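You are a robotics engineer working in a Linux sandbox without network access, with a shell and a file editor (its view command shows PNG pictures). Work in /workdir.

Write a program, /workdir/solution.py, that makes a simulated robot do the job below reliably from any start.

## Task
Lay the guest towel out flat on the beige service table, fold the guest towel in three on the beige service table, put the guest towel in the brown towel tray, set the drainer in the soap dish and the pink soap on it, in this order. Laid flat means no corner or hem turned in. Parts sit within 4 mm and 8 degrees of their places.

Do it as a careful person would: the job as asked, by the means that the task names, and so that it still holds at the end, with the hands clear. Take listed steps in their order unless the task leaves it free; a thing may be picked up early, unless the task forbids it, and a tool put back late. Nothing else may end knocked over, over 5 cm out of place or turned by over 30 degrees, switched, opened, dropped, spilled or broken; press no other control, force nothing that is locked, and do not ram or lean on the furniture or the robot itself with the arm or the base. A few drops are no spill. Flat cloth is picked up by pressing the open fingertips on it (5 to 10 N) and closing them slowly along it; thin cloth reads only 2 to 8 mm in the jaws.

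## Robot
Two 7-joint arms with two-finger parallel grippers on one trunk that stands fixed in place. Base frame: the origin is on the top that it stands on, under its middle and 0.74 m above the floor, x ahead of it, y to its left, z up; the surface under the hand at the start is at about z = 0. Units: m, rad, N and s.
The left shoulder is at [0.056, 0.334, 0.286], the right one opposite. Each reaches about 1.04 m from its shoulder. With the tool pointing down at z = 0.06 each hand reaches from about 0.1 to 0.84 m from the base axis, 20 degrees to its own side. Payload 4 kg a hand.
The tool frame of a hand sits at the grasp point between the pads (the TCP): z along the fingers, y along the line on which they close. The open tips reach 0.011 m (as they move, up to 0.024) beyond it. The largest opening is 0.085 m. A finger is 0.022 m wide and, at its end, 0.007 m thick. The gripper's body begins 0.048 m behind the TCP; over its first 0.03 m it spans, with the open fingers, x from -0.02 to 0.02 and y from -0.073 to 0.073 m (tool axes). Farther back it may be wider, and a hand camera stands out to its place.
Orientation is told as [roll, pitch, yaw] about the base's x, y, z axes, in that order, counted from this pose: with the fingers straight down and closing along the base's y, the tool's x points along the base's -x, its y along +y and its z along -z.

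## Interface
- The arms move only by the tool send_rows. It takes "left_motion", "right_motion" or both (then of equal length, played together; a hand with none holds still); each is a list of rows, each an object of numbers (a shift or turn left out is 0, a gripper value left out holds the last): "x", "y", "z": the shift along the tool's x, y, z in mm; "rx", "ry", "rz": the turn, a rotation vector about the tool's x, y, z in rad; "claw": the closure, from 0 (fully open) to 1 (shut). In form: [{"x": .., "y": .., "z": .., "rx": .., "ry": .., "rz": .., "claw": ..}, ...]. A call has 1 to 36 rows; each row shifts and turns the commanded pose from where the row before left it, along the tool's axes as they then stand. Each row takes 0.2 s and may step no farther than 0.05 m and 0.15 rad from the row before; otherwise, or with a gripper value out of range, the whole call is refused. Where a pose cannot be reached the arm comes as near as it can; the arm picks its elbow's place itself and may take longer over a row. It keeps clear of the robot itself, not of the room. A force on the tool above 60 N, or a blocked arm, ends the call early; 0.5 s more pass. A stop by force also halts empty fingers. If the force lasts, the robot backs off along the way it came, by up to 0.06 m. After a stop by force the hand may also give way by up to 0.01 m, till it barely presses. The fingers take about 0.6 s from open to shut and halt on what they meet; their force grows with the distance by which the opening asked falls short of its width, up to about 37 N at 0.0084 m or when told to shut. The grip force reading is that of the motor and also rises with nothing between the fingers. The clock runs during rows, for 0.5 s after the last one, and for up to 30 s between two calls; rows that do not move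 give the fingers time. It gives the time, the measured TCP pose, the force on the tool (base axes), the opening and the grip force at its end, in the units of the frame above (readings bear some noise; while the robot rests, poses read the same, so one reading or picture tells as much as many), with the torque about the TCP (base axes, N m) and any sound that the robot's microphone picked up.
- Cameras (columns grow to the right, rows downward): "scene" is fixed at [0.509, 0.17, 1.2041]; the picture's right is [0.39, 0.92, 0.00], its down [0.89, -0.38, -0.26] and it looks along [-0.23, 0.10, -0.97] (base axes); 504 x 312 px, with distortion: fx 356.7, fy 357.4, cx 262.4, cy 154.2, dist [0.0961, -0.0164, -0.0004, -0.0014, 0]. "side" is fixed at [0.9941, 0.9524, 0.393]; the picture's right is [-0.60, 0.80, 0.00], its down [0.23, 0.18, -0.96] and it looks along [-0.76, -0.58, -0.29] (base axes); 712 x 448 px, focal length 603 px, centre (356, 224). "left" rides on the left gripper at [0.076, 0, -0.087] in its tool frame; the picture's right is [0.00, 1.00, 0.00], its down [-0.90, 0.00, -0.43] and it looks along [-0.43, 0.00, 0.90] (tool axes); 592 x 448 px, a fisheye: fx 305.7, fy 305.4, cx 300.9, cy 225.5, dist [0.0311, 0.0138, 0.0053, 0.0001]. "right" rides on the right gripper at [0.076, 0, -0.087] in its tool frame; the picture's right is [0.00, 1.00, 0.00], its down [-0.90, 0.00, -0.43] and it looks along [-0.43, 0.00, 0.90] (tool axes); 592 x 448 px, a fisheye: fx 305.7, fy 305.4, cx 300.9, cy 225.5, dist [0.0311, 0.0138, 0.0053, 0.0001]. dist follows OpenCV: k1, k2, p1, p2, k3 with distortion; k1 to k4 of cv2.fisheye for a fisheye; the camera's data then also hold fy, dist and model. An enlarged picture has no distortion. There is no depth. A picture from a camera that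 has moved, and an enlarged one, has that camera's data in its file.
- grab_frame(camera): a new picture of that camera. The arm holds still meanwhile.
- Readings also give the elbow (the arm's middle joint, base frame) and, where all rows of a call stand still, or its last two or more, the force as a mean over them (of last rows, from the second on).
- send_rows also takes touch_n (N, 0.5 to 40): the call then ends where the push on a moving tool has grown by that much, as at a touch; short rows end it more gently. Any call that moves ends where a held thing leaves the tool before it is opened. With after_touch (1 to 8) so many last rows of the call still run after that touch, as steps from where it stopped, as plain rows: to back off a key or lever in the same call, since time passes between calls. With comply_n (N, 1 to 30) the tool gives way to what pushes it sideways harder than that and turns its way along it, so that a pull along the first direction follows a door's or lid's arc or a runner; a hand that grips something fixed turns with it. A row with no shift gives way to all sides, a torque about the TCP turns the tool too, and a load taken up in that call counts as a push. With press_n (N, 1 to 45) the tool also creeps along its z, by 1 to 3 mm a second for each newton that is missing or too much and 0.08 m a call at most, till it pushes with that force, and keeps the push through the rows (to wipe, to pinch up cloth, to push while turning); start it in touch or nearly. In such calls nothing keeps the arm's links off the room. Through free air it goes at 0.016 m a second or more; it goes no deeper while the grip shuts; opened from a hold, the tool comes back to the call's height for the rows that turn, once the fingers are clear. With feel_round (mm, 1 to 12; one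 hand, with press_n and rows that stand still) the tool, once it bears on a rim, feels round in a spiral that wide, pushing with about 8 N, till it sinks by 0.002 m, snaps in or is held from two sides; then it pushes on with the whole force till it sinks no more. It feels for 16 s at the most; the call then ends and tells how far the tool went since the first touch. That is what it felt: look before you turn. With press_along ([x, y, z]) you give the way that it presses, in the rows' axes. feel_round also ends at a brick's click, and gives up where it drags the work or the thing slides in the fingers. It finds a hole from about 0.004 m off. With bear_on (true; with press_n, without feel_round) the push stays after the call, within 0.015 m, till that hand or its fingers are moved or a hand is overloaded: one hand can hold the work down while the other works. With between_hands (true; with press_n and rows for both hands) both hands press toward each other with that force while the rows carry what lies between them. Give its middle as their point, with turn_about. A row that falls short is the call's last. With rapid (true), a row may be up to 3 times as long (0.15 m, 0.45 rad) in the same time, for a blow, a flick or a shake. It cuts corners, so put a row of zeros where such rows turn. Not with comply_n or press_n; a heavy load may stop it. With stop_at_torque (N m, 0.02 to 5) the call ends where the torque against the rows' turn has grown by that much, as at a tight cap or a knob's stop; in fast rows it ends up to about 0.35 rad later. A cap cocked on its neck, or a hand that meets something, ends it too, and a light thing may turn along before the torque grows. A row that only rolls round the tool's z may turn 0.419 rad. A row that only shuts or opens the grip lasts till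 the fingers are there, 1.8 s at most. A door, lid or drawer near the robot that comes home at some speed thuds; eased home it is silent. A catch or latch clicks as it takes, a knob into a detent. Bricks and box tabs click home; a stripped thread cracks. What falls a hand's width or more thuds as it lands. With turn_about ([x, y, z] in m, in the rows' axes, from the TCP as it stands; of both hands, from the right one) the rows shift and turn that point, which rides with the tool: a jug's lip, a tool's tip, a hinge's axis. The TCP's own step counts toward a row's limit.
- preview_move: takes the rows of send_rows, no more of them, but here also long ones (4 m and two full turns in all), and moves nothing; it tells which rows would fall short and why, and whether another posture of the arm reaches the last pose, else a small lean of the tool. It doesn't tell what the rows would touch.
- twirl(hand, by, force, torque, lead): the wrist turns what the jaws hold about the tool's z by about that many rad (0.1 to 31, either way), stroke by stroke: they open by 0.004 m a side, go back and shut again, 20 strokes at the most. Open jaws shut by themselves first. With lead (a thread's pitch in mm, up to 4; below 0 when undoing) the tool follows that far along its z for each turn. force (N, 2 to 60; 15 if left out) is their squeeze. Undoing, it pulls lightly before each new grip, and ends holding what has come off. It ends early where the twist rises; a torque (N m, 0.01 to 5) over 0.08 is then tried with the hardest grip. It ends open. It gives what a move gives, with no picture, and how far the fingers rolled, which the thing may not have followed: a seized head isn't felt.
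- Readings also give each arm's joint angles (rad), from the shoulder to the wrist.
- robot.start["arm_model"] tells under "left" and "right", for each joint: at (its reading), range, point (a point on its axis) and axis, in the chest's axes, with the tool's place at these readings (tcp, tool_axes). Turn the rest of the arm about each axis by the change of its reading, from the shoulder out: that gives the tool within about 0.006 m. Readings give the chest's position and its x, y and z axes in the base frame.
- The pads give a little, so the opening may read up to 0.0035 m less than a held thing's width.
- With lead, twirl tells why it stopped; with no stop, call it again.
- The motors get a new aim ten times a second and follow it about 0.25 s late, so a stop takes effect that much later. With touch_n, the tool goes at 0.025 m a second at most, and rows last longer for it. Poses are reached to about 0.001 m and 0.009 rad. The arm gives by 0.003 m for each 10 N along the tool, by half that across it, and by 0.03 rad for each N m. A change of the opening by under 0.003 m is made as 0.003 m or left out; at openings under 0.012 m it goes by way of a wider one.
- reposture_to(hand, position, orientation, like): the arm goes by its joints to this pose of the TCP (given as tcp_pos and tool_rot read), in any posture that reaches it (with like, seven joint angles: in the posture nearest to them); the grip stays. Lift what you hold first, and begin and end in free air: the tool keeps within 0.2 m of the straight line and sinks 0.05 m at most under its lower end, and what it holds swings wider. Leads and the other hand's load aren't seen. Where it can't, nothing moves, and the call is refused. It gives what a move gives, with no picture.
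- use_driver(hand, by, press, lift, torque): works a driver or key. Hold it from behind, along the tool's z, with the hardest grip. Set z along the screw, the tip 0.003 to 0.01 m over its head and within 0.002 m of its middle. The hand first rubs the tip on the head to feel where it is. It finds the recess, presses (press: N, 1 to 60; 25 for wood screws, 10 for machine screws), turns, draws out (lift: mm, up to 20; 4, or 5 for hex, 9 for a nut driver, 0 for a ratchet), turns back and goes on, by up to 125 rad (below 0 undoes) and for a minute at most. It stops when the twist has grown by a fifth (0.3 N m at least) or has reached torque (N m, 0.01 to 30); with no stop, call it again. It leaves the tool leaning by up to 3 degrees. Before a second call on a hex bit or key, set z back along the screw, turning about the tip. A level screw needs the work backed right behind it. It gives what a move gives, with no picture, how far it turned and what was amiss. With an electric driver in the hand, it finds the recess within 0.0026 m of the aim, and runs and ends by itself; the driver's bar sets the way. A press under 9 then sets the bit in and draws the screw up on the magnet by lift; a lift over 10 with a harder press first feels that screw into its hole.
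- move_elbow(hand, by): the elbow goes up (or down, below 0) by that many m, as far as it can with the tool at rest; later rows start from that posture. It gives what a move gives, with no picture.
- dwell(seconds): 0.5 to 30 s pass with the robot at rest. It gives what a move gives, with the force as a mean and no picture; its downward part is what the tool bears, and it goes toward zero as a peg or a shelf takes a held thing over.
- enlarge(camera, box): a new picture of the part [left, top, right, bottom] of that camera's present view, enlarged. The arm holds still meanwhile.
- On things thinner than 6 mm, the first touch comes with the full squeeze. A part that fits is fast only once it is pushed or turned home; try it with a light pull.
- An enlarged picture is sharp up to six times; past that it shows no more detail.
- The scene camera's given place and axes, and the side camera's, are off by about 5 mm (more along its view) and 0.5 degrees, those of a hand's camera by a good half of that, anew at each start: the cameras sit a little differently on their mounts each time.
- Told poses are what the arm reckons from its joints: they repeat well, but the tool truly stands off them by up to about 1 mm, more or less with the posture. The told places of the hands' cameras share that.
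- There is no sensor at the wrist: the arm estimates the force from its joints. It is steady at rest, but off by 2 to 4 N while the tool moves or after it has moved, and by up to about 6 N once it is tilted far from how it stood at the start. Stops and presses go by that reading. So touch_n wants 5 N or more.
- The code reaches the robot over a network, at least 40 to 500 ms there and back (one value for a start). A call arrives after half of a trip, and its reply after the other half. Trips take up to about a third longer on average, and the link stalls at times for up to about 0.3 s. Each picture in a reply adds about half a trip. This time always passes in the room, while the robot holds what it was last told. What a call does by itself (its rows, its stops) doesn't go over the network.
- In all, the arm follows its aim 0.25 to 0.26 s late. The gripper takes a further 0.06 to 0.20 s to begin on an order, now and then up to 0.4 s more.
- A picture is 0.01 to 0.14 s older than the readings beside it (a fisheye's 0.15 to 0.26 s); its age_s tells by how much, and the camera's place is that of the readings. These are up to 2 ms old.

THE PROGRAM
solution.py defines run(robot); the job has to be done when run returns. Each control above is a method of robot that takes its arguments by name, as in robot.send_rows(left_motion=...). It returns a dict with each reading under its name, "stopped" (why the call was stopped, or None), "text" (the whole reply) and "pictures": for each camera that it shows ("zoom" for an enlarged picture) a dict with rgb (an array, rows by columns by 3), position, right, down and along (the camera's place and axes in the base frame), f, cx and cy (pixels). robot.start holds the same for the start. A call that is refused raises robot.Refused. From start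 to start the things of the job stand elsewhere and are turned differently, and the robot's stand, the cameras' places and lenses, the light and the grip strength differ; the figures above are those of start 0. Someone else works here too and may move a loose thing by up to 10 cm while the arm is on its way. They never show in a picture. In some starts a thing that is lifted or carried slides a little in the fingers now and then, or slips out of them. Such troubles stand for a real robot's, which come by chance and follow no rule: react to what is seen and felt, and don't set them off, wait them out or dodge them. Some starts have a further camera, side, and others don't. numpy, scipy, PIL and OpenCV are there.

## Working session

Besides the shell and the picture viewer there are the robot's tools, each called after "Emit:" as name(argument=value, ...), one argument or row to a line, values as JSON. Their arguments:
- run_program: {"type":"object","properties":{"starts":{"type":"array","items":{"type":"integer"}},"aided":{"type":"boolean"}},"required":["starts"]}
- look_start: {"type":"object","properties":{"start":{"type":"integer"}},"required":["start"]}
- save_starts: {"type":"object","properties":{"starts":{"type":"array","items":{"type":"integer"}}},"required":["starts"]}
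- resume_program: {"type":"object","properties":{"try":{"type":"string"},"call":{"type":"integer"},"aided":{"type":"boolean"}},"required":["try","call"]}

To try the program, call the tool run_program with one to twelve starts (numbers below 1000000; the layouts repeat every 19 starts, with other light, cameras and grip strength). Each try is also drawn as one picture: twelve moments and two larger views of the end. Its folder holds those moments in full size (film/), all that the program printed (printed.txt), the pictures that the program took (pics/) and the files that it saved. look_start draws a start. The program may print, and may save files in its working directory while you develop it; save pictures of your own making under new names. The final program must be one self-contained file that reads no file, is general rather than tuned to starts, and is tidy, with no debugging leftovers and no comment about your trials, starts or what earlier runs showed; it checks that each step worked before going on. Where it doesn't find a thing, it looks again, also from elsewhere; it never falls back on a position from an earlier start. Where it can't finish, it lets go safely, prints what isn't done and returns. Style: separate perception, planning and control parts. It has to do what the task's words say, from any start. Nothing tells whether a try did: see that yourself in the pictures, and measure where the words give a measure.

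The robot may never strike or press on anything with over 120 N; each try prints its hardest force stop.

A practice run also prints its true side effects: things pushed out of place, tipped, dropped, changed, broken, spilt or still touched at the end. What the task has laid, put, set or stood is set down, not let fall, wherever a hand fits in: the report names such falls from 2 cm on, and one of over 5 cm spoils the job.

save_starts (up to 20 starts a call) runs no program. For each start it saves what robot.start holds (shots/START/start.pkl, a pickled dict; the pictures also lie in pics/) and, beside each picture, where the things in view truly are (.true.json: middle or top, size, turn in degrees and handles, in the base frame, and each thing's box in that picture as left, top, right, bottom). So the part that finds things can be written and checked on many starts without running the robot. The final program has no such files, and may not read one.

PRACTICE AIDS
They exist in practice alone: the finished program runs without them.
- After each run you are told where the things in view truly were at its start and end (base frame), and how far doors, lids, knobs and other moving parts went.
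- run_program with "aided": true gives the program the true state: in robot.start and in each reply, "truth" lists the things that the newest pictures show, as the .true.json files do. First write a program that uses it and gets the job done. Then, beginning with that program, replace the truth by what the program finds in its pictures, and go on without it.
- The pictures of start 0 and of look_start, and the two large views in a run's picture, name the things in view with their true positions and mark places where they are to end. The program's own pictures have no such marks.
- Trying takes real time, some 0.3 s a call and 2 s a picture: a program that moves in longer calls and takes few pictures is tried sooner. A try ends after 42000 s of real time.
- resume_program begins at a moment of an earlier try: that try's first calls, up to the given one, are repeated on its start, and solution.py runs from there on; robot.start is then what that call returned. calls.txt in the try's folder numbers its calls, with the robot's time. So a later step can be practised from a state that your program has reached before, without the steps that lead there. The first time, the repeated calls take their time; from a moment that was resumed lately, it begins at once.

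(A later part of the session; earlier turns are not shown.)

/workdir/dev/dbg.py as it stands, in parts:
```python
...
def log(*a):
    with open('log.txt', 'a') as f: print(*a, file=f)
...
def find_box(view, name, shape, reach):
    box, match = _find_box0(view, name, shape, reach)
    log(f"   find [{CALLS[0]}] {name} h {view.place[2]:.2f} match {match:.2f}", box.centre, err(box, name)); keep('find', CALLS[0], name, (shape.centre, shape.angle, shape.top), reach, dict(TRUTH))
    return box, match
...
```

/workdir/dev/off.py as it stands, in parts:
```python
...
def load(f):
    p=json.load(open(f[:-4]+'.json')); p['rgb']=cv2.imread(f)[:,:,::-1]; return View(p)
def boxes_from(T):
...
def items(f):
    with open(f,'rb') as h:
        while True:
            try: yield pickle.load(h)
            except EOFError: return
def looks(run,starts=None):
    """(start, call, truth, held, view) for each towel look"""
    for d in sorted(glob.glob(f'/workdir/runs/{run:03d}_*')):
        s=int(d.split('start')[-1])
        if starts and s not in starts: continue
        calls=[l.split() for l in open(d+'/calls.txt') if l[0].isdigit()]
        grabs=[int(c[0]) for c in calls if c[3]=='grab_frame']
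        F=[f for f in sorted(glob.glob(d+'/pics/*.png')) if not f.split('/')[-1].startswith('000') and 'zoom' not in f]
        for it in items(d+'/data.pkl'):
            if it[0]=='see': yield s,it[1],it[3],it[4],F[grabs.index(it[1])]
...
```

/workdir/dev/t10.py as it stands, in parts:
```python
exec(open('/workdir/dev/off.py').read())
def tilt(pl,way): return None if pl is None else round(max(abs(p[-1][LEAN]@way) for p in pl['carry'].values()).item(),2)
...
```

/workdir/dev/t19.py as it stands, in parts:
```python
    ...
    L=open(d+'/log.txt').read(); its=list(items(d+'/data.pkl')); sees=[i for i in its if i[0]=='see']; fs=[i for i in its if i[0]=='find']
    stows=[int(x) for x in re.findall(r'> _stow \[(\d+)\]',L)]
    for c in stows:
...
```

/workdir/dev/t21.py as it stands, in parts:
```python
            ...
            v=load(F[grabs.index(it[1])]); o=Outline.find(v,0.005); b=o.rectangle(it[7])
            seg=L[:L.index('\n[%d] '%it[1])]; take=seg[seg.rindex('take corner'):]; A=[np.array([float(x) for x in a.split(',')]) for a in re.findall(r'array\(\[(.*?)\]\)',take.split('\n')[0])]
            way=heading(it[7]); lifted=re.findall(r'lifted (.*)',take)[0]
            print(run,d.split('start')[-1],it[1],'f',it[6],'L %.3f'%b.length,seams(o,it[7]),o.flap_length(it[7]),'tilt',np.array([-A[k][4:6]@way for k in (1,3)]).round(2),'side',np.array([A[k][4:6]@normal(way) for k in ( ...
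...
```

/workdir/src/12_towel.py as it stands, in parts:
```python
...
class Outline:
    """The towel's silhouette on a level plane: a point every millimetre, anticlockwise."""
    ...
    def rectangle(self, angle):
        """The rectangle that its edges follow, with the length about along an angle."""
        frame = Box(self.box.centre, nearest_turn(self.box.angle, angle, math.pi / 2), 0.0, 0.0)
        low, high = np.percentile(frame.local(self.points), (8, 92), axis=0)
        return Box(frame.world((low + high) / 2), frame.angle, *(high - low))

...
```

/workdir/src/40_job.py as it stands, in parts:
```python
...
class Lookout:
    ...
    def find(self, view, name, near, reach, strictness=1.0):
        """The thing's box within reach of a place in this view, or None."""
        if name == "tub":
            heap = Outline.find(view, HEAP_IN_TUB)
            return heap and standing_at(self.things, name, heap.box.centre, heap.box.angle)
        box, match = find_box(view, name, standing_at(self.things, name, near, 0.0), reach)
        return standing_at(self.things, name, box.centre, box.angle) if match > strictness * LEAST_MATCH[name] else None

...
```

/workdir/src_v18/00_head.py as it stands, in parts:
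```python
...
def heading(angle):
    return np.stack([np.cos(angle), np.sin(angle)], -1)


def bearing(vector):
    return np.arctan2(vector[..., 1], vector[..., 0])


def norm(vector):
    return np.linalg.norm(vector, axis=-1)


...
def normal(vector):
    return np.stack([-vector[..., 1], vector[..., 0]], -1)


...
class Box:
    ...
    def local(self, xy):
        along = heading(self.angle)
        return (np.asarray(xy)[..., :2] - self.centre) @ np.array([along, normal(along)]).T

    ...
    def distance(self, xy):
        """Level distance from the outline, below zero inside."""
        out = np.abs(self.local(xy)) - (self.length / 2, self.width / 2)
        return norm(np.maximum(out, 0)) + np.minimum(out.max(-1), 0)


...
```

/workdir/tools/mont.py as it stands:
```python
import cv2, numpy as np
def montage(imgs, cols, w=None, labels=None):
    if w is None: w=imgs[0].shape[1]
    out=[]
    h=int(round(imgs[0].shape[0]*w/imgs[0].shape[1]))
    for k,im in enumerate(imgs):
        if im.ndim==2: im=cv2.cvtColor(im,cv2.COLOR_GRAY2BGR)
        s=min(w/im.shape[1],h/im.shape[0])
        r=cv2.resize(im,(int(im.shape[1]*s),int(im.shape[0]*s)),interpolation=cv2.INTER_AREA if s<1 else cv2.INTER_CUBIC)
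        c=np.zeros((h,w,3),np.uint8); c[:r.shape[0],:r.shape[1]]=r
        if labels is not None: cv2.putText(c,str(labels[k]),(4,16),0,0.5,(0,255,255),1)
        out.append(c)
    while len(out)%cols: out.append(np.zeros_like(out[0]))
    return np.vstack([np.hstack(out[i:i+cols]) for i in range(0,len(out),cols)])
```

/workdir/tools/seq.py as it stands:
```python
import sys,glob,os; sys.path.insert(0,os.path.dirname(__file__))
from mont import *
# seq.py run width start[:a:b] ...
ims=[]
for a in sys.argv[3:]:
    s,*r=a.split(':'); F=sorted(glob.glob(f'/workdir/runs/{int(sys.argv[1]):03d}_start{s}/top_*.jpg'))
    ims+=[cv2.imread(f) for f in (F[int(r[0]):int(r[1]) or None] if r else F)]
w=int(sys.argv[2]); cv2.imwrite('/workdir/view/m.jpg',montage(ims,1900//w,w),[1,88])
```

View /workdir/view/m.jpg

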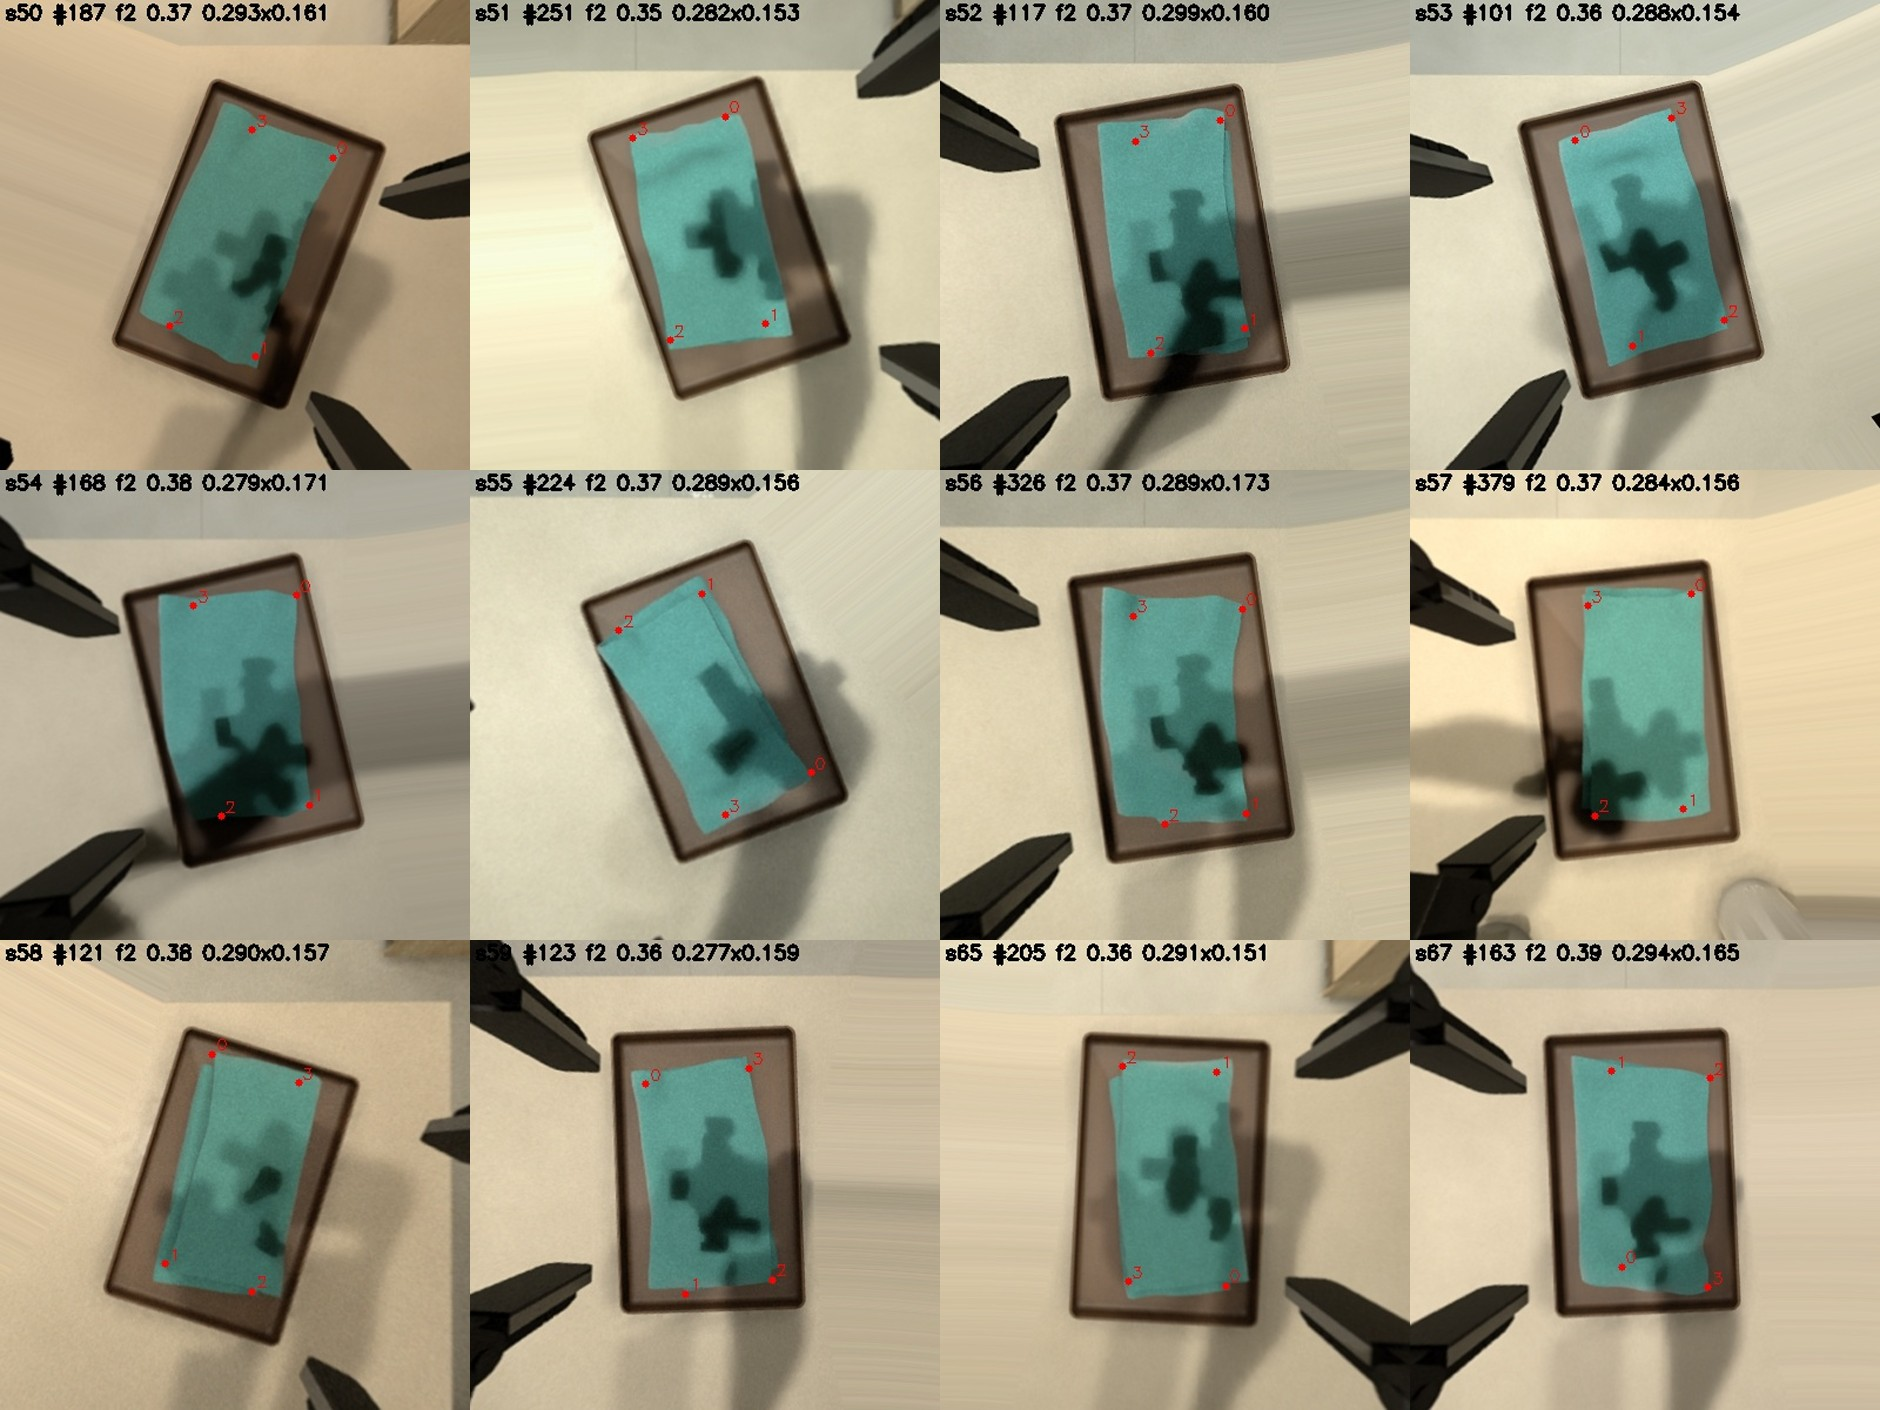

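```bash
cd /workdir && for d in runs/020_*; do echo "$(basename $d) $(grep STATE $d/log.txt | tail -1 | cut -c1-200)"; done; for s in 54 55 56 57; do echo "== $s"; grep -E "NEAT|LETGO|FLAT|> _bring|> _stow" runs/020_start$s/log.txt | cut -c1-220; done
```

```text
020_start50   STATE {'drainer': (array([0., 0.]), 0.0, 0.029), 'soap': (array([1., 0.]), 0.0, 0.051)} wall 5232 cpu 31
020_start51   STATE {'drainer': (array([ 0., -1.]), 1.0, 0.029), 'soap': (array([ 0., -1.]), -1.0, 0.051)} wall 6054 cpu 37
020_start52   STATE {'drainer': (array([0., 1.]), 0.0, 0.029), 'soap': (array([-1., -1.]), 0.0, 0.051)} wall 3249 cpu 23
020_start53   STATE {'drainer': (array([0., 0.]), 0.0, 0.029), 'soap': (array([1., 0.]), 0.0, 0.051)} wall 2710 cpu 22
020_start54   STATE {'drainer': (array([ 0., -1.]), 0.0, 0.029), 'soap': (array([ 1., -1.]), 0.0, 0.051)} wall 3887 cpu 32
020_start55   STATE {'drainer': (array([0., 0.]), 0.0, 0.029), 'soap': (array([ 0., -1.]), -1.0, 0.051)} wall 5601 cpu 34
020_start56   STATE {'drainer': (array([-1., -2.]), 0.0, 0.029), 'soap': (array([0., 2.]), 0.0, 0.051)} wall 7902 cpu 54
020_start57   STATE {'drainer': (array([-1.,  1.]), 0.0, 0.029), 'soap': (array([-1.,  0.]), 0.0, 0.051)} wall 9839 cpu 75
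020_start58   STATE {'drainer': (array([ 0., -1.]), 0.0, 0.029), 'soap': (array([ 0., -1.]), -1.0, 0.051)} wall 3142 cpu 24
020_start59   STATE {'drainer': (array([-1.,  0.]), 0.0, 0.029), 'soap': (array([0., 0.]), 0.0, 0.051)} wall 3118 cpu 24
020_start65   STATE {'drainer': (array([0., 1.]), 0.0, 0.029), 'soap': (array([-1., -1.]), 0.0, 0.051)} wall 5227 cpu 45
020_start67   STATE {'drainer': (array([ 0., -1.]), 0.0, 0.029), 'soap': (array([1., 0.]), 1.0, 0.051)} wall 4273 cpu 29
== 54
[59] t=142.0 wall=1454 folds 0 area 0.1191 box 0.451x0.283 open 1.0 top 0.013 sides [0.277 0.441 0.272 0.45 ] cz [0.003 0.003 0.005 0.005] FLAT {'tub': 0.039, 'towel tray': 0.061, 'soap tray': 0.113}
     NEAT False folds 1 L 0.284 W 0.280 dev 0.008 flap 0.06900000000000003 leeway 1.0 tray 0.504
[124] t=302.0 wall=2924 folds 0 area 0.1194 box 0.455x0.282 open 1.0 top 0.012 sides [0.269 0.445 0.274 0.445] cz [0.005 0.003 0.005 0.004] FLAT {'tub': 0.067, 'towel tray': 0.081, 'soap tray': 0.08}
     NEAT True folds 1 L 0.297 W 0.282 dev 0.013 flap 0.1330000000000001 leeway 1.2 tray 0.479
     NEAT True folds 2 L 0.152 W 0.285 dev 0.009 flap None leeway 1.2 tray 0.431
  > _stow [154]
     NEAT True folds 2 L 0.168 W 0.272 dev 0.020 flap None leeway 1.2 tray -0.018
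LETGO [220] NoneType: None {'left': 0.0852, 'right': 0.0852}
== 55
LETGO [30] <run_path>.Setback: the towel is not where it was seen {'left': 0.0853, 'right': 0.0853}
[71] t=174.9 wall=1628 folds 0 area 0.1257 box 0.468x0.290 open 1.0 top 0.008 sides [0.269 0.448 0.276 0.451] cz [0.008 0.003 0.003 0.003] FLAT {'tub': 0.032, 'towel tray': -0.002, 'soap tray': 0.044}
     NEAT False folds 1 L 0.320 W 0.297 dev 0.022 flap 0.11900000000000008 leeway 1.0 tray 0.377
LETGO [98] <run_path>.Setback: found no way to lay the towel down {'left': 0.0043, 'right': 0.0041}
[162] t=411.0 wall=3927 folds 0 area 0.1182 box 0.454x0.281 open 1.0 top 0.021 sides [0.271 0.446 0.264 0.445] cz [0.003 0.003 0.003 0.003] FLAT {'tub': 0.043, 'towel tray': 0.018, 'soap tray': 0.023}
     NEAT True folds 1 L 0.300 W 0.285 dev 0.013 flap 0.1360000000000001 leeway 1.2 tray 0.441
     NEAT True folds 2 L 0.153 W 0.292 dev 0.008 flap None leeway 1.2 tray 0.387
  > _stow [192]
     NEAT True folds 2 L 0.153 W 0.281 dev 0.012 flap None leeway 1.2 tray 0.003
  > _stow [208]
     NEAT True folds 2 L 0.152 W 0.284 dev 0.011 flap None leeway 1.2 tray -0.005
LETGO [276] NoneType: None {'left': 0.0853, 'right': 0.0853}
== 56
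[200] t=460.2 wall=4821 folds 0 area 0.1191 box 0.454x0.275 open 1.0 top 0.01 sides [0.269 0.441 0.264 0.449] cz [0.003 0.003 0.003 0.007] FLAT {'tub': 0.106, 'towel tray': 0.053, 'soap tray': 0.116}
     NEAT True folds 1 L 0.301 W 0.278 dev 0.008 flap 0.1310000000000001 leeway 1.0 tray 0.457
     NEAT True folds 2 L 0.158 W 0.293 dev 0.008 flap None leeway 1.0 tray 0.420
  > _stow [232]
     NEAT False folds 2 L 0.176 W 0.271 dev 0.029 flap None leeway 1.0 tray -0.007
[280] t=646.6 wall=6840 folds 0 area 0.1232 box 0.457x0.287 open 1.0 top 0.006 sides [0.272 0.447 0.272 0.448] cz [0.003 0.003 0.003 0.003] FLAT {'tub': 0.129, 'towel tray': 0.063, 'soap tray': 0.022}
     NEAT True folds 1 L 0.301 W 0.280 dev 0.009 flap 0.1320000000000001 leeway 1.2 tray 0.384
     NEAT True folds 2 L 0.154 W 0.290 dev 0.004 flap None leeway 1.2 tray 0.393
  > _stow [312]
     NEAT True folds 2 L 0.169 W 0.274 dev 0.016 flap None leeway 1.2 tray -0.018
LETGO [378] NoneType: None {'left': 0.0851, 'right': 0.0851}
== 57
[83] t=224.3 wall=2367 folds 0 area 0.1193 box 0.452x0.289 open 1.0 top 0.011 sides [0.267 0.447 0.272 0.445] cz [0.003 0.003 0.007 0.011] FLAT {'tub': 0.133, 'towel tray': 0.05, 'soap tray': 0.01}
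[105] t=279.0 wall=2924 folds 0 area 0.1194 box 0.454x0.278 open 1.0 top 0.011 sides [0.275 0.444 0.272 0.449] cz [0.003 0.011 0.003 0.003] FLAT {'tub': 0.131, 'towel tray': 0.028, 'soap tray': 0.017}
[119] t=315.2 wall=3219 folds 0 area 0.1195 box 0.454x0.287 open 1.0 top 0.017 sides [0.272 0.45  0.272 0.442] cz [0.003 0.011 0.016 0.003] FLAT {'tub': 0.141, 'towel tray': 0.024, 'soap tray': -0.001}
     NEAT True folds 1 L 0.310 W 0.281 dev 0.011 flap 0.12600000000000008 leeway 1.0 tray 0.484
  > _bring_within_reach [132]
LETGO [132] <run_path>.Setback: found no way to make the second fold {'left': 0.0832, 'right': 0.0852}
[339] t=888.3 wall=8984 folds 0 area 0.1188 box 0.452x0.286 open 1.0 top 0.01 sides [0.27  0.448 0.273 0.442] cz [0.003 0.003 0.006 0.003] FLAT {'tub': 0.143, 'towel tray': 0.028, 'soap tray': 0.014}
     NEAT True folds 1 L 0.307 W 0.285 dev 0.017 flap 0.12600000000000008 leeway 1.2 tray 0.475
     NEAT True folds 2 L 0.157 W 0.289 dev 0.009 flap None leeway 1.2 tray 0.401
  > _stow [365]
     NEAT True folds 2 L 0.152 W 0.282 dev 0.011 flap None leeway 1.2 tray -0.019
LETGO [431] NoneType: None {'left': 0.0848, 'right': 0.0852}
```

```bash
cd /workdir && for s in 54 58; do echo "== $s"; sed -n '/LOCATE.*soap tray/,$p' runs/020_start$s/log.txt | tac | sed '/NEAT/q' | tac | grep -v '!!' | grep -E "INSPECT|transfer|gripped|lower|grip plan" | cut -c1-200; done; python3 dev/t19.py 20 | cut -c1-220
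```

```text
== 54
INSPECT [180] t=417.8 dish err mm [ 0.51  -1.287] deg 0.3 top 0.0 {'left': array([0.001, 0.001])}
INSPECT [184] t=422.1 drainer err mm [ 0.494 -1.725] deg 0.2 top 0.0 {'left': array([0.001, 0.001])}
INSPECT [188] t=426.5 soap err mm [ 1.054 -0.24 ] deg 0.3 top 0.0 {'left': array([0.001, 0.001])}
INSPECT [190] t=428.2 drainer err mm [ 0.992 -1.212] deg 0.7 top 0.0 {'left': array([0.001, 0.001])}
INSPECT [192] t=430.2 dish err mm [ 0.401 -1.986] deg 0.5 top 0.0 {'left': array([0.001, 0.001])}
  > transfer drainer {} [192]
     grip plan [ 0.581  0.213  0.011  3.153 -0.    -0.     0.073] put [ 0.58   0.118  0.016  3.151 -0.     0.     0.057]
     gripped 0.0568 26.0 [-0.764 -0.317 -0.499]
     lower [200] left 0.0062 stopped in row 4 (left hand): the force on the tool changed by as much as was asked; the commanded pose now lies on the row's line, as far along as the tool got [-0.2, 1.6
INSPECT [204] t=446.0 drainer err mm [ 1.885 -0.924] deg -0.0 top 0.0 {'left': array([0.001, 0.001])}
INSPECT [206] t=448.5 soap err mm [ 0.823 -0.54 ] deg 0.3 top 0.0 {'left': array([0.001, 0.001])}
  > transfer soap {} [206]
     grip plan [ 0.581  0.293  0.012  3.146 -0.    -0.     0.058] put [ 0.582  0.117  0.037  3.159  0.    -0.     0.042]
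     gripped 0.042 25.1 [0.228 0.19  0.349]
     lower [214] left 0.0003 stopped in row 4 (left hand): the force on the tool changed by as much as was asked; the commanded pose now lies on the row's line, as far along as the tool got [0.4, 0.3,
INSPECT [218] t=464.6 drainer err mm [ 0.799 -1.455] deg -0.0 top 0.0 {'left': array([0.001, 0.001])}
INSPECT [220] t=466.1 soap err mm [ 1.64  -0.321] deg 0.0 top 0.0 {'left': array([0.001, 0.001])}
== 58
INSPECT [133] t=302.5 dish err mm [-1.023 -0.758] deg -0.2 top 0.0 {'left': array([-0.002,  0.   ])}
INSPECT [137] t=307.0 drainer err mm [-0.329 -0.078] deg 0.1 top 0.0 {'left': array([-0.002,  0.   ])}
INSPECT [141] t=311.3 soap err mm [-1.177 -0.947] deg -0.1 top 0.0 {'left': array([-0.002,  0.   ])}
INSPECT [143] t=312.9 drainer err mm [-0.64  -1.457] deg 0.0 top 0.0 {'left': array([-0.002,  0.   ])}
INSPECT [145] t=314.8 dish err mm [-1.073 -1.467] deg -0.1 top 0.0 {'left': array([-0.002,  0.   ])}
  > transfer drainer {} [145]
     grip plan [ 0.579  0.213  0.011  3.142 -0.    -0.     0.073] put [ 0.579  0.119  0.016  3.139 -0.     0.     0.057]
     gripped 0.0573 43.9 [ 0.112 -0.342  0.101]
     lower [153] left 0.0001 stopped in row 5 (left hand): the force on the tool changed by as much as was asked; the commanded pose now lies on the row's line, as far along as the tool got [-0.6, 0.4
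INSPECT [157] t=330.4 drainer err mm [-0.599 -0.223] deg -0.2 top 0.0 {'left': array([-0.002,  0.   ])}
INSPECT [159] t=333.4 soap err mm [-0.288 -0.214] deg -0.3 top 0.0 {'left': array([-0.002,  0.   ])}
  > transfer soap {} [159]
     grip plan [ 0.58   0.294  0.012  3.137 -0.     0.     0.058] put [ 0.579  0.118  0.037  3.138 -0.     0.     0.042]
     gripped 0.042 44.8 [-0.263 -0.388 -0.051]
     lower [167] left -0.0002 stopped in row 5 (left hand): the force on the tool changed by as much as was asked; the commanded pose now lies on the row's line, as far along as the tool got [-0.4, -0
INSPECT [171] t=350.7 drainer err mm [ 0.233 -0.148] deg 0.3 top 0.0 {'left': array([-0.002,  0.   ])}
INSPECT [173] t=352.2 soap err mm [ 0.105 -0.005] deg 0.7 top 0.0 {'left': array([-0.002,  0.   ])}
50 173 from table hand 0.103 ends -0.150 0.144 true corners [-0.141 -0.136  0.132  0.135] side -0.022 turn -0 tray moved [0. 0.] top 0.039
51 139 from table hand 0.102 ends -0.130 0.162 true corners [-0.128 -0.09   0.125  0.162] side 0.030 turn -16 tray moved [0. 0.] top 0.064
51 155 from tray hand 0.089 ends -0.175 0.122 true corners [-0.157 -0.132  0.1    0.116] side 0.012 turn 6 tray moved [ 0.01  -0.002] top 0.055
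51 237 from table hand 0.100 ends -0.142 0.151 true corners [-0.126 -0.108  0.142  0.152] side 0.015 turn -5 tray moved [0. 0.] top 0.038
52 103 from table hand 0.098 ends -0.159 0.143 true corners [-0.145 -0.137  0.122  0.132] side 0.004 turn -4 tray moved [0. 0.] top 0.035
53 87 from table hand 0.101 ends -0.139 0.149 true corners [-0.128 -0.124  0.143  0.144] side -0.003 turn 0 tray moved [0. 0.] top 0.032
54 154 from table hand 0.098 ends -0.157 0.139 true corners [-0.143 -0.127  0.126  0.138] side -0.009 turn -9 tray moved [0. 0.] top 0.038
55 192 from table hand 0.102 ends -0.149 0.148 true corners [-0.139 -0.128  0.128  0.141] side -0.018 turn 10 tray moved [0. 0.] top 0.039
55 208 from tray hand 0.098 ends -0.150 0.149 true corners [-0.133 -0.127  0.131  0.142] side -0.016 turn 9 tray moved [0.005 0.001] top 0.037
56 232 from table hand 0.102 ends -0.167 0.142 true corners [-0.124 -0.11   0.137  0.142] side -0.012 turn -11 tray moved [0. 0.] top 0.043
56 312 from table hand 0.099 ends -0.158 0.145 true corners [-0.127 -0.116  0.142  0.143] side -0.012 turn -7 tray moved [0. 0.] top 0.04
57 365 from table hand 0.095 ends -0.152 0.138 true corners [-0.139 -0.138  0.129  0.133] side 0.016 turn -6 tray moved [0. 0.] top 0.036
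58 107 from table hand 0.100 ends -0.139 0.161 true corners [-0.121 -0.12   0.151  0.153] side -0.006 turn 7 tray moved [0. 0.] top 0.03
59 109 from table hand 0.099 ends -0.138 0.144 true corners [-0.131 -0.116  0.14   0.154] side -0.005 turn 4 tray moved [0. 0.] top 0.033
65 191 from table hand 0.102 ends -0.146 0.150 true corners [-0.133 -0.132  0.14   0.141] side -0.011 turn 7 tray moved [0. 0.] top 0.031
67 149 from table hand 0.101 ends -0.143 0.152 true corners [-0.13  -0.117  0.12   0.15 ] side 0.001 turn -0 tray moved [0. 0.] top 0.035
```

```bash
cd /workdir && cat > dev/t22.py <<'EOF'
exec(open('/workdir/dev/off.py').read())
import re
for run in eval(sys.argv[1]):
  for d in sorted(glob.glob(f'/workdir/runs/{run:03d}_*')):
    L=open(d+'/log.txt').read(); its=list(items(d+'/data.pkl')); sees=[i for i in its if i[0]=='see']; fs=[i for i in its if i[0]=='find']
    calls=[l.split() for l in open(d+'/calls.txt') if l[0].isdigit()]; grabs=[int(c[0]) for c in calls if c[3]=='grab_frame']
    F=[f for f in sorted(glob.glob(d+'/pics/*.png')) if not f.split('/')[-1].startswith('000')]
    for c in [int(x) for x in re.findall(r'> _stow \[(\d+)\]',L)]:
        a=[s for s in sees if s[1]==c][0]; b=[s for s in sees if s[1]>c][0]
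        T=boxes_from(([f for f in fs if f[1]>b[1]]+fs[-1:])[0][5].values())['towel tray']
        if not len(b[4]) or T.distance(a[5].mean(0))<0: continue
        seg=L[L.index('> _stow [%d]'%c):]; take=seg[seg.index('take corner'):].split('\n')[0]; A=[np.array([float(x) for x in q.split(',')]) for q in re.findall(r'array\(\[(.*?)\]\)',take)]
        way=heading(T.angle); way=way*np.sign(way@(b[4][0]-T.centre))
        v=load(F[grabs.index(b[1])]); o=Outline.find(v,0.019); r=o.rectangle(bearing(way)); o0=Outline.find(load(F[grabs.index(a[1])]),0.005); r0=o0.rectangle(a[7])
        box,m=find_box(v,'towel tray',T,0.25)
        flapside=np.sign(heading(a[7]+A[1][3]-A[0][3])@normal(way))
        print(run,d[-2:],c,'turn %5.2f'%(A[1][3]-A[0][3]),'lean0',A[0][4:6].round(1),'way',way.round(1),re.findall(r'lifted (.*)',seg)[0],'off %.3f'%r0.local(A[0])[0],'| side %6.3f'%((r.centre-T.centre)@normal(way)),'skew %3.0f'%math.degrees(r.angle-bearing(way)),'L %.3f W %.3f dev %.3f'%(r.width,r.length,np.abs(r.distance(o.points)).max()),'flap',flapside,'| tray %.2f err %.3f'%(m,norm(box.centre-T.centre)))
EOF
python3 dev/t22.py [18,20]
```

```text
18 38 307 turn  1.26 lean0 [0. 0.] way [1.  0.1] [(0.0133, 30.4)] off 0.000 | side  0.007 skew  -5 L 0.150 W 0.275 dev 0.011 flap 1.0 | tray 0.55 err 0.004
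18 39 154 turn  0.79 lean0 [0. 0.] way [ 1.  -0.3] [(0.0133, 18.4)] off 0.002 | side  0.004 skew  -2 L 0.155 W 0.278 dev 0.012 flap 1.0 | tray 0.58 err 0.016
18 40 91 turn -1.33 lean0 [0. 0.] way [-1. -0.] [(0.0076, 38.1)] off -0.009 | side -0.009 skew   7 L 0.153 W 0.284 dev 0.014 flap 1.0 | tray 0.48 err 0.007
18 40 309 turn -1.48 lean0 [0. 0.] way [-1.  -0.1] [(0.0076, 23.3)] off -0.002 | side  0.001 skew  -0 L 0.163 W 0.293 dev 0.021 flap 1.0 | tray 0.46 err 0.003
18 41 259 turn  1.92 lean0 [0. 0.] way [1.  0.3] [(0.0112, 23.3)] off -0.002 | side  0.001 skew  -3 L 0.157 W 0.276 dev 0.010 flap 1.0 | tray 0.71 err 0.009
18 42 389 turn -1.34 lean0 [0. 0.] way [-1.  -0.3] [(0.0137, 22.8)] off -0.003 | side -0.016 skew  10 L 0.151 W 0.272 dev 0.009 flap 1.0 | tray 0.57 err 0.011
18 43 219 turn  1.61 lean0 [0. 0.] way [ 0.7 -0.7] [(0.0077, 38.8)] off -0.002 | side -0.006 skew -10 L 0.161 W 0.271 dev 0.022 flap 1.0 | tray 0.40 err 0.002
18 43 414 turn  1.60 lean0 [0. 0.] way [-0.7  0.7] [(0.0081, 30.7)] off 0.000 | side -0.003 skew -10 L 0.147 W 0.271 dev 0.014 flap -1.0 | tray 0.52 err 0.002
18 44 129 turn -1.04 lean0 [0. 0.] way [-0.9 -0.4] [(0.0149, 16.8)] off -0.004 | side -0.003 skew   7 L 0.150 W 0.278 dev 0.009 flap 1.0 | tray 0.51 err 0.007
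18 45 257 turn -1.45 lean0 [0. 0.] way [-1.  -0.2] [(0.0139, 22.3)] off -0.003 | side -0.003 skew   3 L 0.141 W 0.277 dev 0.013 flap 1.0 | tray 0.57 err 0.010
18 46 255 turn -1.64 lean0 [0. 0.] way [-1.   0.1] [(0.0112, 25.6)] off -0.004 | side -0.005 skew   6 L 0.151 W 0.274 dev 0.013 flap 1.0 | tray 0.54 err 0.006
18 47 131 turn  1.58 lean0 [0. 0.] way [ 0.7 -0.7] [(0.009, 37.9)] off 0.001 | side  0.018 skew -10 L 0.165 W 0.282 dev 0.022 flap 1.0 | tray 0.60 err 0.005
18 47 317 turn  1.86 lean0 [0. 0.] way [ 0.7 -0.7] [(0.0099, 34.2)] off 0.004 | side  0.003 skew  -1 L 0.155 W 0.282 dev 0.009 flap 1.0 | tray 0.65 err 0.004
18 48 147 turn -1.32 lean0 [0. 0.] way [-1. -0.] [(0.0108, 25.1)] off 0.003 | side -0.007 skew   3 L 0.150 W 0.289 dev 0.008 flap 1.0 | tray 0.44 err 0.001
18 49 159 turn -1.46 lean0 [0. 0.] way [-1.   0.2] [(0.0112, 28.3)] off 0.001 | side  0.003 skew  -2 L 0.158 W 0.281 dev 0.019 flap 1.0 | tray 0.55 err 0.010
20 50 173 turn -1.79 lean0 [0. 0.] way [-0.9  0.4] [(0.007, 21.9)] off 0.001 | side -0.022 skew  -0 L 0.157 W 0.282 dev 0.009 flap 1.0 | tray 0.59 err 0.010
20 51 139 turn  1.43 lean0 [0. 0.] way [-1.  -0.3] [(0.0116, 20.6)] off -0.001 | side  0.030 skew -16 L 0.148 W 0.284 dev 0.013 flap -1.0 | tray 0.64 err 0.003
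20 51 237 turn  1.40 lean0 [0. 0.] way [1.  0.3] [(0.0136, 21.1)] off -0.003 | side  0.015 skew  -5 L 0.151 W 0.273 dev 0.008 flap 1.0 | tray 0.71 err 0.004
20 52 103 turn -0.94 lean0 [0. 0.] way [-1.  -0.2] [(0.0096, 28.3)] off 0.005 | side  0.004 skew  -4 L 0.157 W 0.289 dev 0.010 flap 1.0 | tray 0.52 err 0.003
20 53 87 turn -1.64 lean0 [0. 0.] way [1.  0.2] [(0.0109, 36.8)] off -0.004 | side -0.003 skew   0 L 0.153 W 0.275 dev 0.008 flap -1.0 | tray 0.65 err 0.001
20 54 154 turn -1.16 lean0 [0. 0.] way [-1.  -0.2] [(0.0076, 16.3)] off -0.001 | side -0.009 skew  -9 L 0.168 W 0.272 dev 0.020 flap 1.0 | tray 0.55 err 0.007
20 55 192 turn -1.02 lean0 [0. 0.] way [-0.9 -0.4] [(0.0093, 24.7)] off -0.006 | side -0.018 skew  10 L 0.153 W 0.281 dev 0.012 flap 1.0 | tray 0.60 err 0.003
20 56 232 turn  2.01 lean0 [0. 0.] way [1.  0.1] [(0.0084, 22.1)] off -0.001 | side -0.012 skew -11 L 0.176 W 0.271 dev 0.029 flap 1.0 | tray 0.71 err 0.007
20 56 312 turn -1.75 lean0 [0. 0.] way [-1.  -0.1] [(0.0088, 23.6)] off 0.002 | side -0.012 skew  -7 L 0.169 W 0.274 dev 0.016 flap 1.0 | tray 0.53 err 0.009
20 57 365 turn -2.08 lean0 [0. 0.] way [-1.  -0.1] [(0.0076, 19.8)] off -0.005 | side  0.016 skew  -6 L 0.152 W 0.282 dev 0.011 flap -1.0 | tray 0.53 err 0.002
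20 58 107 turn  0.62 lean0 [0. 0.] way [ 1.  -0.3] [(0.0125, 37.1)] off -0.003 | side -0.006 skew   7 L 0.153 W 0.286 dev 0.016 flap 1.0 | tray 0.70 err 0.001
20 59 109 turn -1.29 lean0 [0. 0.] way [-1. -0.] [(0.0087, 22.1)] off -0.003 | side -0.005 skew   4 L 0.152 W 0.271 dev 0.010 flap 1.0 | tray 0.58 err 0.002
20 65 191 turn  1.34 lean0 [0. 0.] way [ 1.  -0.1] [(0.0087, 26.1)] off -0.001 | side -0.011 skew   7 L 0.148 W 0.281 dev 0.012 flap 1.0 | tray 0.51 err 0.002
20 67 149 turn -1.43 lean0 [0. 0.] way [-1. -0.] [(0.0088, 26.2)] off 0.002 | side  0.001 skew  -0 L 0.162 W 0.279 dev 0.015 flap 1.0 | tray 0.54 err 0.001
```

```bash
cd /workdir && python3 tools/seq.py 20 310 57 && grep -E "^\[|  > |take" runs/020_start57/log.txt | cut -c1-60,61-250 | sed -n 1,45p | cut -c1-260
```

```text
[15] t=33.6 wall=134 folds 0 area 0.0326 box 0.275x0.147 open 0.27 top 0.062 sides [0.105 0.208 0.127 0.248] cz [0.007 0.007 0.024 0.048]  
  > _spread [15]
     take corner dist [0.083] {'l': (array([ 0.117,  0.549,  0.005,  5.185,  0.091, -0.178]), array([0.336, 0.05 , 0.035, 3.403, 0.   , 0.   ]))}
[27] t=60.1 wall=661 folds 0 area 0.0414 box 0.316x0.196 open 0.36 top 0.066 sides [0.141 0.167 0.083 0.157] cz [0.004 0.002 0.003 0.003]  
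  > _spread [27]
     take corner dist [0.068, 0.055] {'l': (array([ 0.203,  0.227,  0.005,  2.254, -0.189,  0.233]), array([0.334, 0.396, 0.012, 0.654, 0.   , 0.   ])), 'r': (array([0.402, 0.038, 0.005, 4.492, 0.   , 0.   ]), array([0.008, 0.147, 0.012, 3.796, 0.   
[45] t=120.5 wall=1351 folds 0 area 0.0639 box 0.429x0.231 open 0.55 top 0.044 sides [0.157 0.303 0.114 0.373] cz [0.004 0.008 0.01  0.003]  
  > _spread [45]
     take corner dist [0.031, 0.024] {'r': (array([0.171, 0.049, 0.005, 4.345, 0.   , 0.   ]), array([0.008, 0.147, 0.012, 3.796, 0.   , 0.   ])), 'l': (array([ 0.298,  0.261,  0.005,  3.718, -0.084, -0.055]), array([0.334, 0.396, 0.012, 3.796, 0.   
[67] t=185.7 wall=2057 folds 0 area 0.0642 box 0.536x0.217 open 0.56 top 0.03 sides [0.168 0.398 0.262 0.426] cz [0.023 0.003 0.016 0.004]  
  > _spread [67]
     take corner dist [0.024, 0.021] {'l': (array([0.408, 0.318, 0.005, 4.159, 0.   , 0.   ]), array([0.334, 0.396, 0.012, 3.796, 0.   , 0.   ])), 'r': (array([ 0.243, -0.042,  0.005,  4.576,  0.   ,  0.   ]), array([0.008, 0.147, 0.012, 3.796, 0.   
[83] t=224.3 wall=2367 folds 0 area 0.1193 box 0.452x0.289 open 1.0 top 0.011 sides [0.267 0.447 0.272 0.445] cz [0.003 0.003 0.007 0.011] FLAT {'tub': 0.133, 'towel tray': 0.05, 'soap tray': 0.01}
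  > _fold [83]
  > _fold [83]
  > _spread [83]
     take corner dist [0.034, 0.029] {'r': (array([ 0.132, -0.   ,  0.005,  3.744,  0.   ,  0.   ]), array([0.008, 0.147, 0.012, 3.796, 0.   , 0.   ])), 'l': (array([0.466, 0.229, 0.005, 3.744, 0.   , 0.   ]), array([0.334, 0.396, 0.012, 3.796, 0.   
[105] t=279.0 wall=2924 folds 0 area 0.1194 box 0.454x0.278 open 1.0 top 0.011 sides [0.275 0.444 0.272 0.449] cz [0.003 0.011 0.003 0.003] FLAT {'tub': 0.131, 'towel tray': 0.028, 'soap tray': 0.017}
  > _fold [105]
  > _fold [105]
  > _spread [105]
     take corner dist [0.033, 0.029] {'r': (array([ 0.133, -0.023,  0.005,  3.801,  0.   ,  0.   ]), array([ 0.15 , -0.015,  0.012,  3.796,  0.   ,  0.   ])), 'l': (array([0.454, 0.226, 0.005, 0.659, 0.   , 0.   ]), array([0.472, 0.232, 0.012, 0.654,
[119] t=315.2 wall=3219 folds 0 area 0.1195 box 0.454x0.287 open 1.0 top 0.017 sides [0.272 0.45  0.272 0.442] cz [0.003 0.011 0.016 0.003] FLAT {'tub': 0.141, 'towel tray': 0.024, 'soap tray': -0.001}
  > _fold [119]
  > _fold [119]
     take corner dist [0.026, 0.028] {'l': (array([ 0.018,  0.16 ,  0.005, -0.926, -0.241,  0.32 ]), array([ 0.168,  0.273,  0.022, -0.926, -0.58 , -0.061])), 'r': (array([ 0.157, -0.025,  0.005,  5.358, -0.18 ,  0.24 ]), array([ 0.307,  0.088,  0.02
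[132] t=350.0 wall=3454 folds 1 area 0.0852 box 0.316x0.286 open 0.73 top 0.023 sides [0.27  0.174 0.275 0.171] cz [0.012 0.011 0.003 0.003]  
  > _fold [132]
  > _bring_within_reach [132]
[139] t=377.2 wall=3508 folds 0 area 0.0848 box 0.315x0.286 open 0.73 top 0.023 sides [0.27  0.174 0.275 0.171] cz [0.012 0.011 0.003 0.003]  
  > _spread [139]
     take corner dist [0.029, 0.117] {'l': (array([0.465, 0.217, 0.005, 3.795, 0.   , 0.   ]), array([0.334, 0.396, 0.012, 3.796, 0.   , 0.   ])), 'r': (array([0.257, 0.052, 0.005, 3.778, 0.   , 0.   ]), array([0.008, 0.147, 0.012, 3.796, 0.   , 0.  
[161] t=440.5 wall=4205 folds 0 area 0.0719 box 0.322x0.273 open 0.63 top 0.037 sides [0.274 0.187 0.221 0.19 ] cz [0.007 0.003 0.004 0.003]  
  > _spread [161]
     take corner dist [0.109, 0.029] {'r': (array([ 0.327, -0.006,  0.005,  5.476,  0.   ,  0.   ]), array([0.008, 0.147, 0.012, 3.796, 0.   , 0.   ])), 'l': (array([ 0.306,  0.327,  0.005,  4.091, -0.116, -0.163]), array([0.334, 0.396, 0.012, 3.796,
[177] t=485.9 wall=4830 folds 0 area 0.0426 box 0.418x0.178 open 0.37 top 0.047 sides [0.234 0.203 0.228 0.148] cz [0.005 0.011 0.011 0.003]  
  > _spread [177]
     take corner dist [0.028, 0.027] {'l': (array([ 0.2  ,  0.457,  0.005,  2.819, -0.379,  0.127]), array([0.334, 0.396, 0.012, 0.654, 0.   , 0.   ])), 'r': (array([0.307, 0.134, 0.005, 5.601, 0.   , 0.   ]), array([0.008, 0.147, 0.012, 3.796, 0.   
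[195] t=536.8 wall=5487 folds 0 area 0.0564 box 0.521x0.214 open 0.49 top 0.031 sides [0.173 0.35  0.262 0.408] cz [0.02  0.003 0.014 0.003]  
  > _spread [195]
     take corner dist [0.024] {'l': (array([0.412, 0.296, 0.005, 4.125, 0.   , 0.   ]), array([ 0.266,  0.47 ,  0.02 ,  3.403, -0.097, -0.026]))}
[207] t=566.0 wall=5736 folds 0 area 0.0567 box 0.399x0.191 open 0.48 top 0.036 sides [0.102 0.152 0.261 0.368] cz [0.003 0.003 0.016 0.019]  
  > _spread [207]
     take corner dist [0.026, 0.07] {'l': (array([ 0.259,  0.482,  0.005,  2.08 ,  0.146, -0.262]), array([0.334, 0.396, 0.012, 0.654, 0.   , 0.   ])), 'r': (array([0.255, 0.101, 0.005, 5.11 , 0.   , 0.   ]), array([0.008, 0.147, 0.012, 3.796, 0.   ,
[227] t=618.2 wall=6375 folds 0 area 0.0748 box 0.414x0.273 open 0.64 top 0.032 sides [0.098 0.392 0.272 0.376] cz [0.008 0.016 0.006 0.007]  
```

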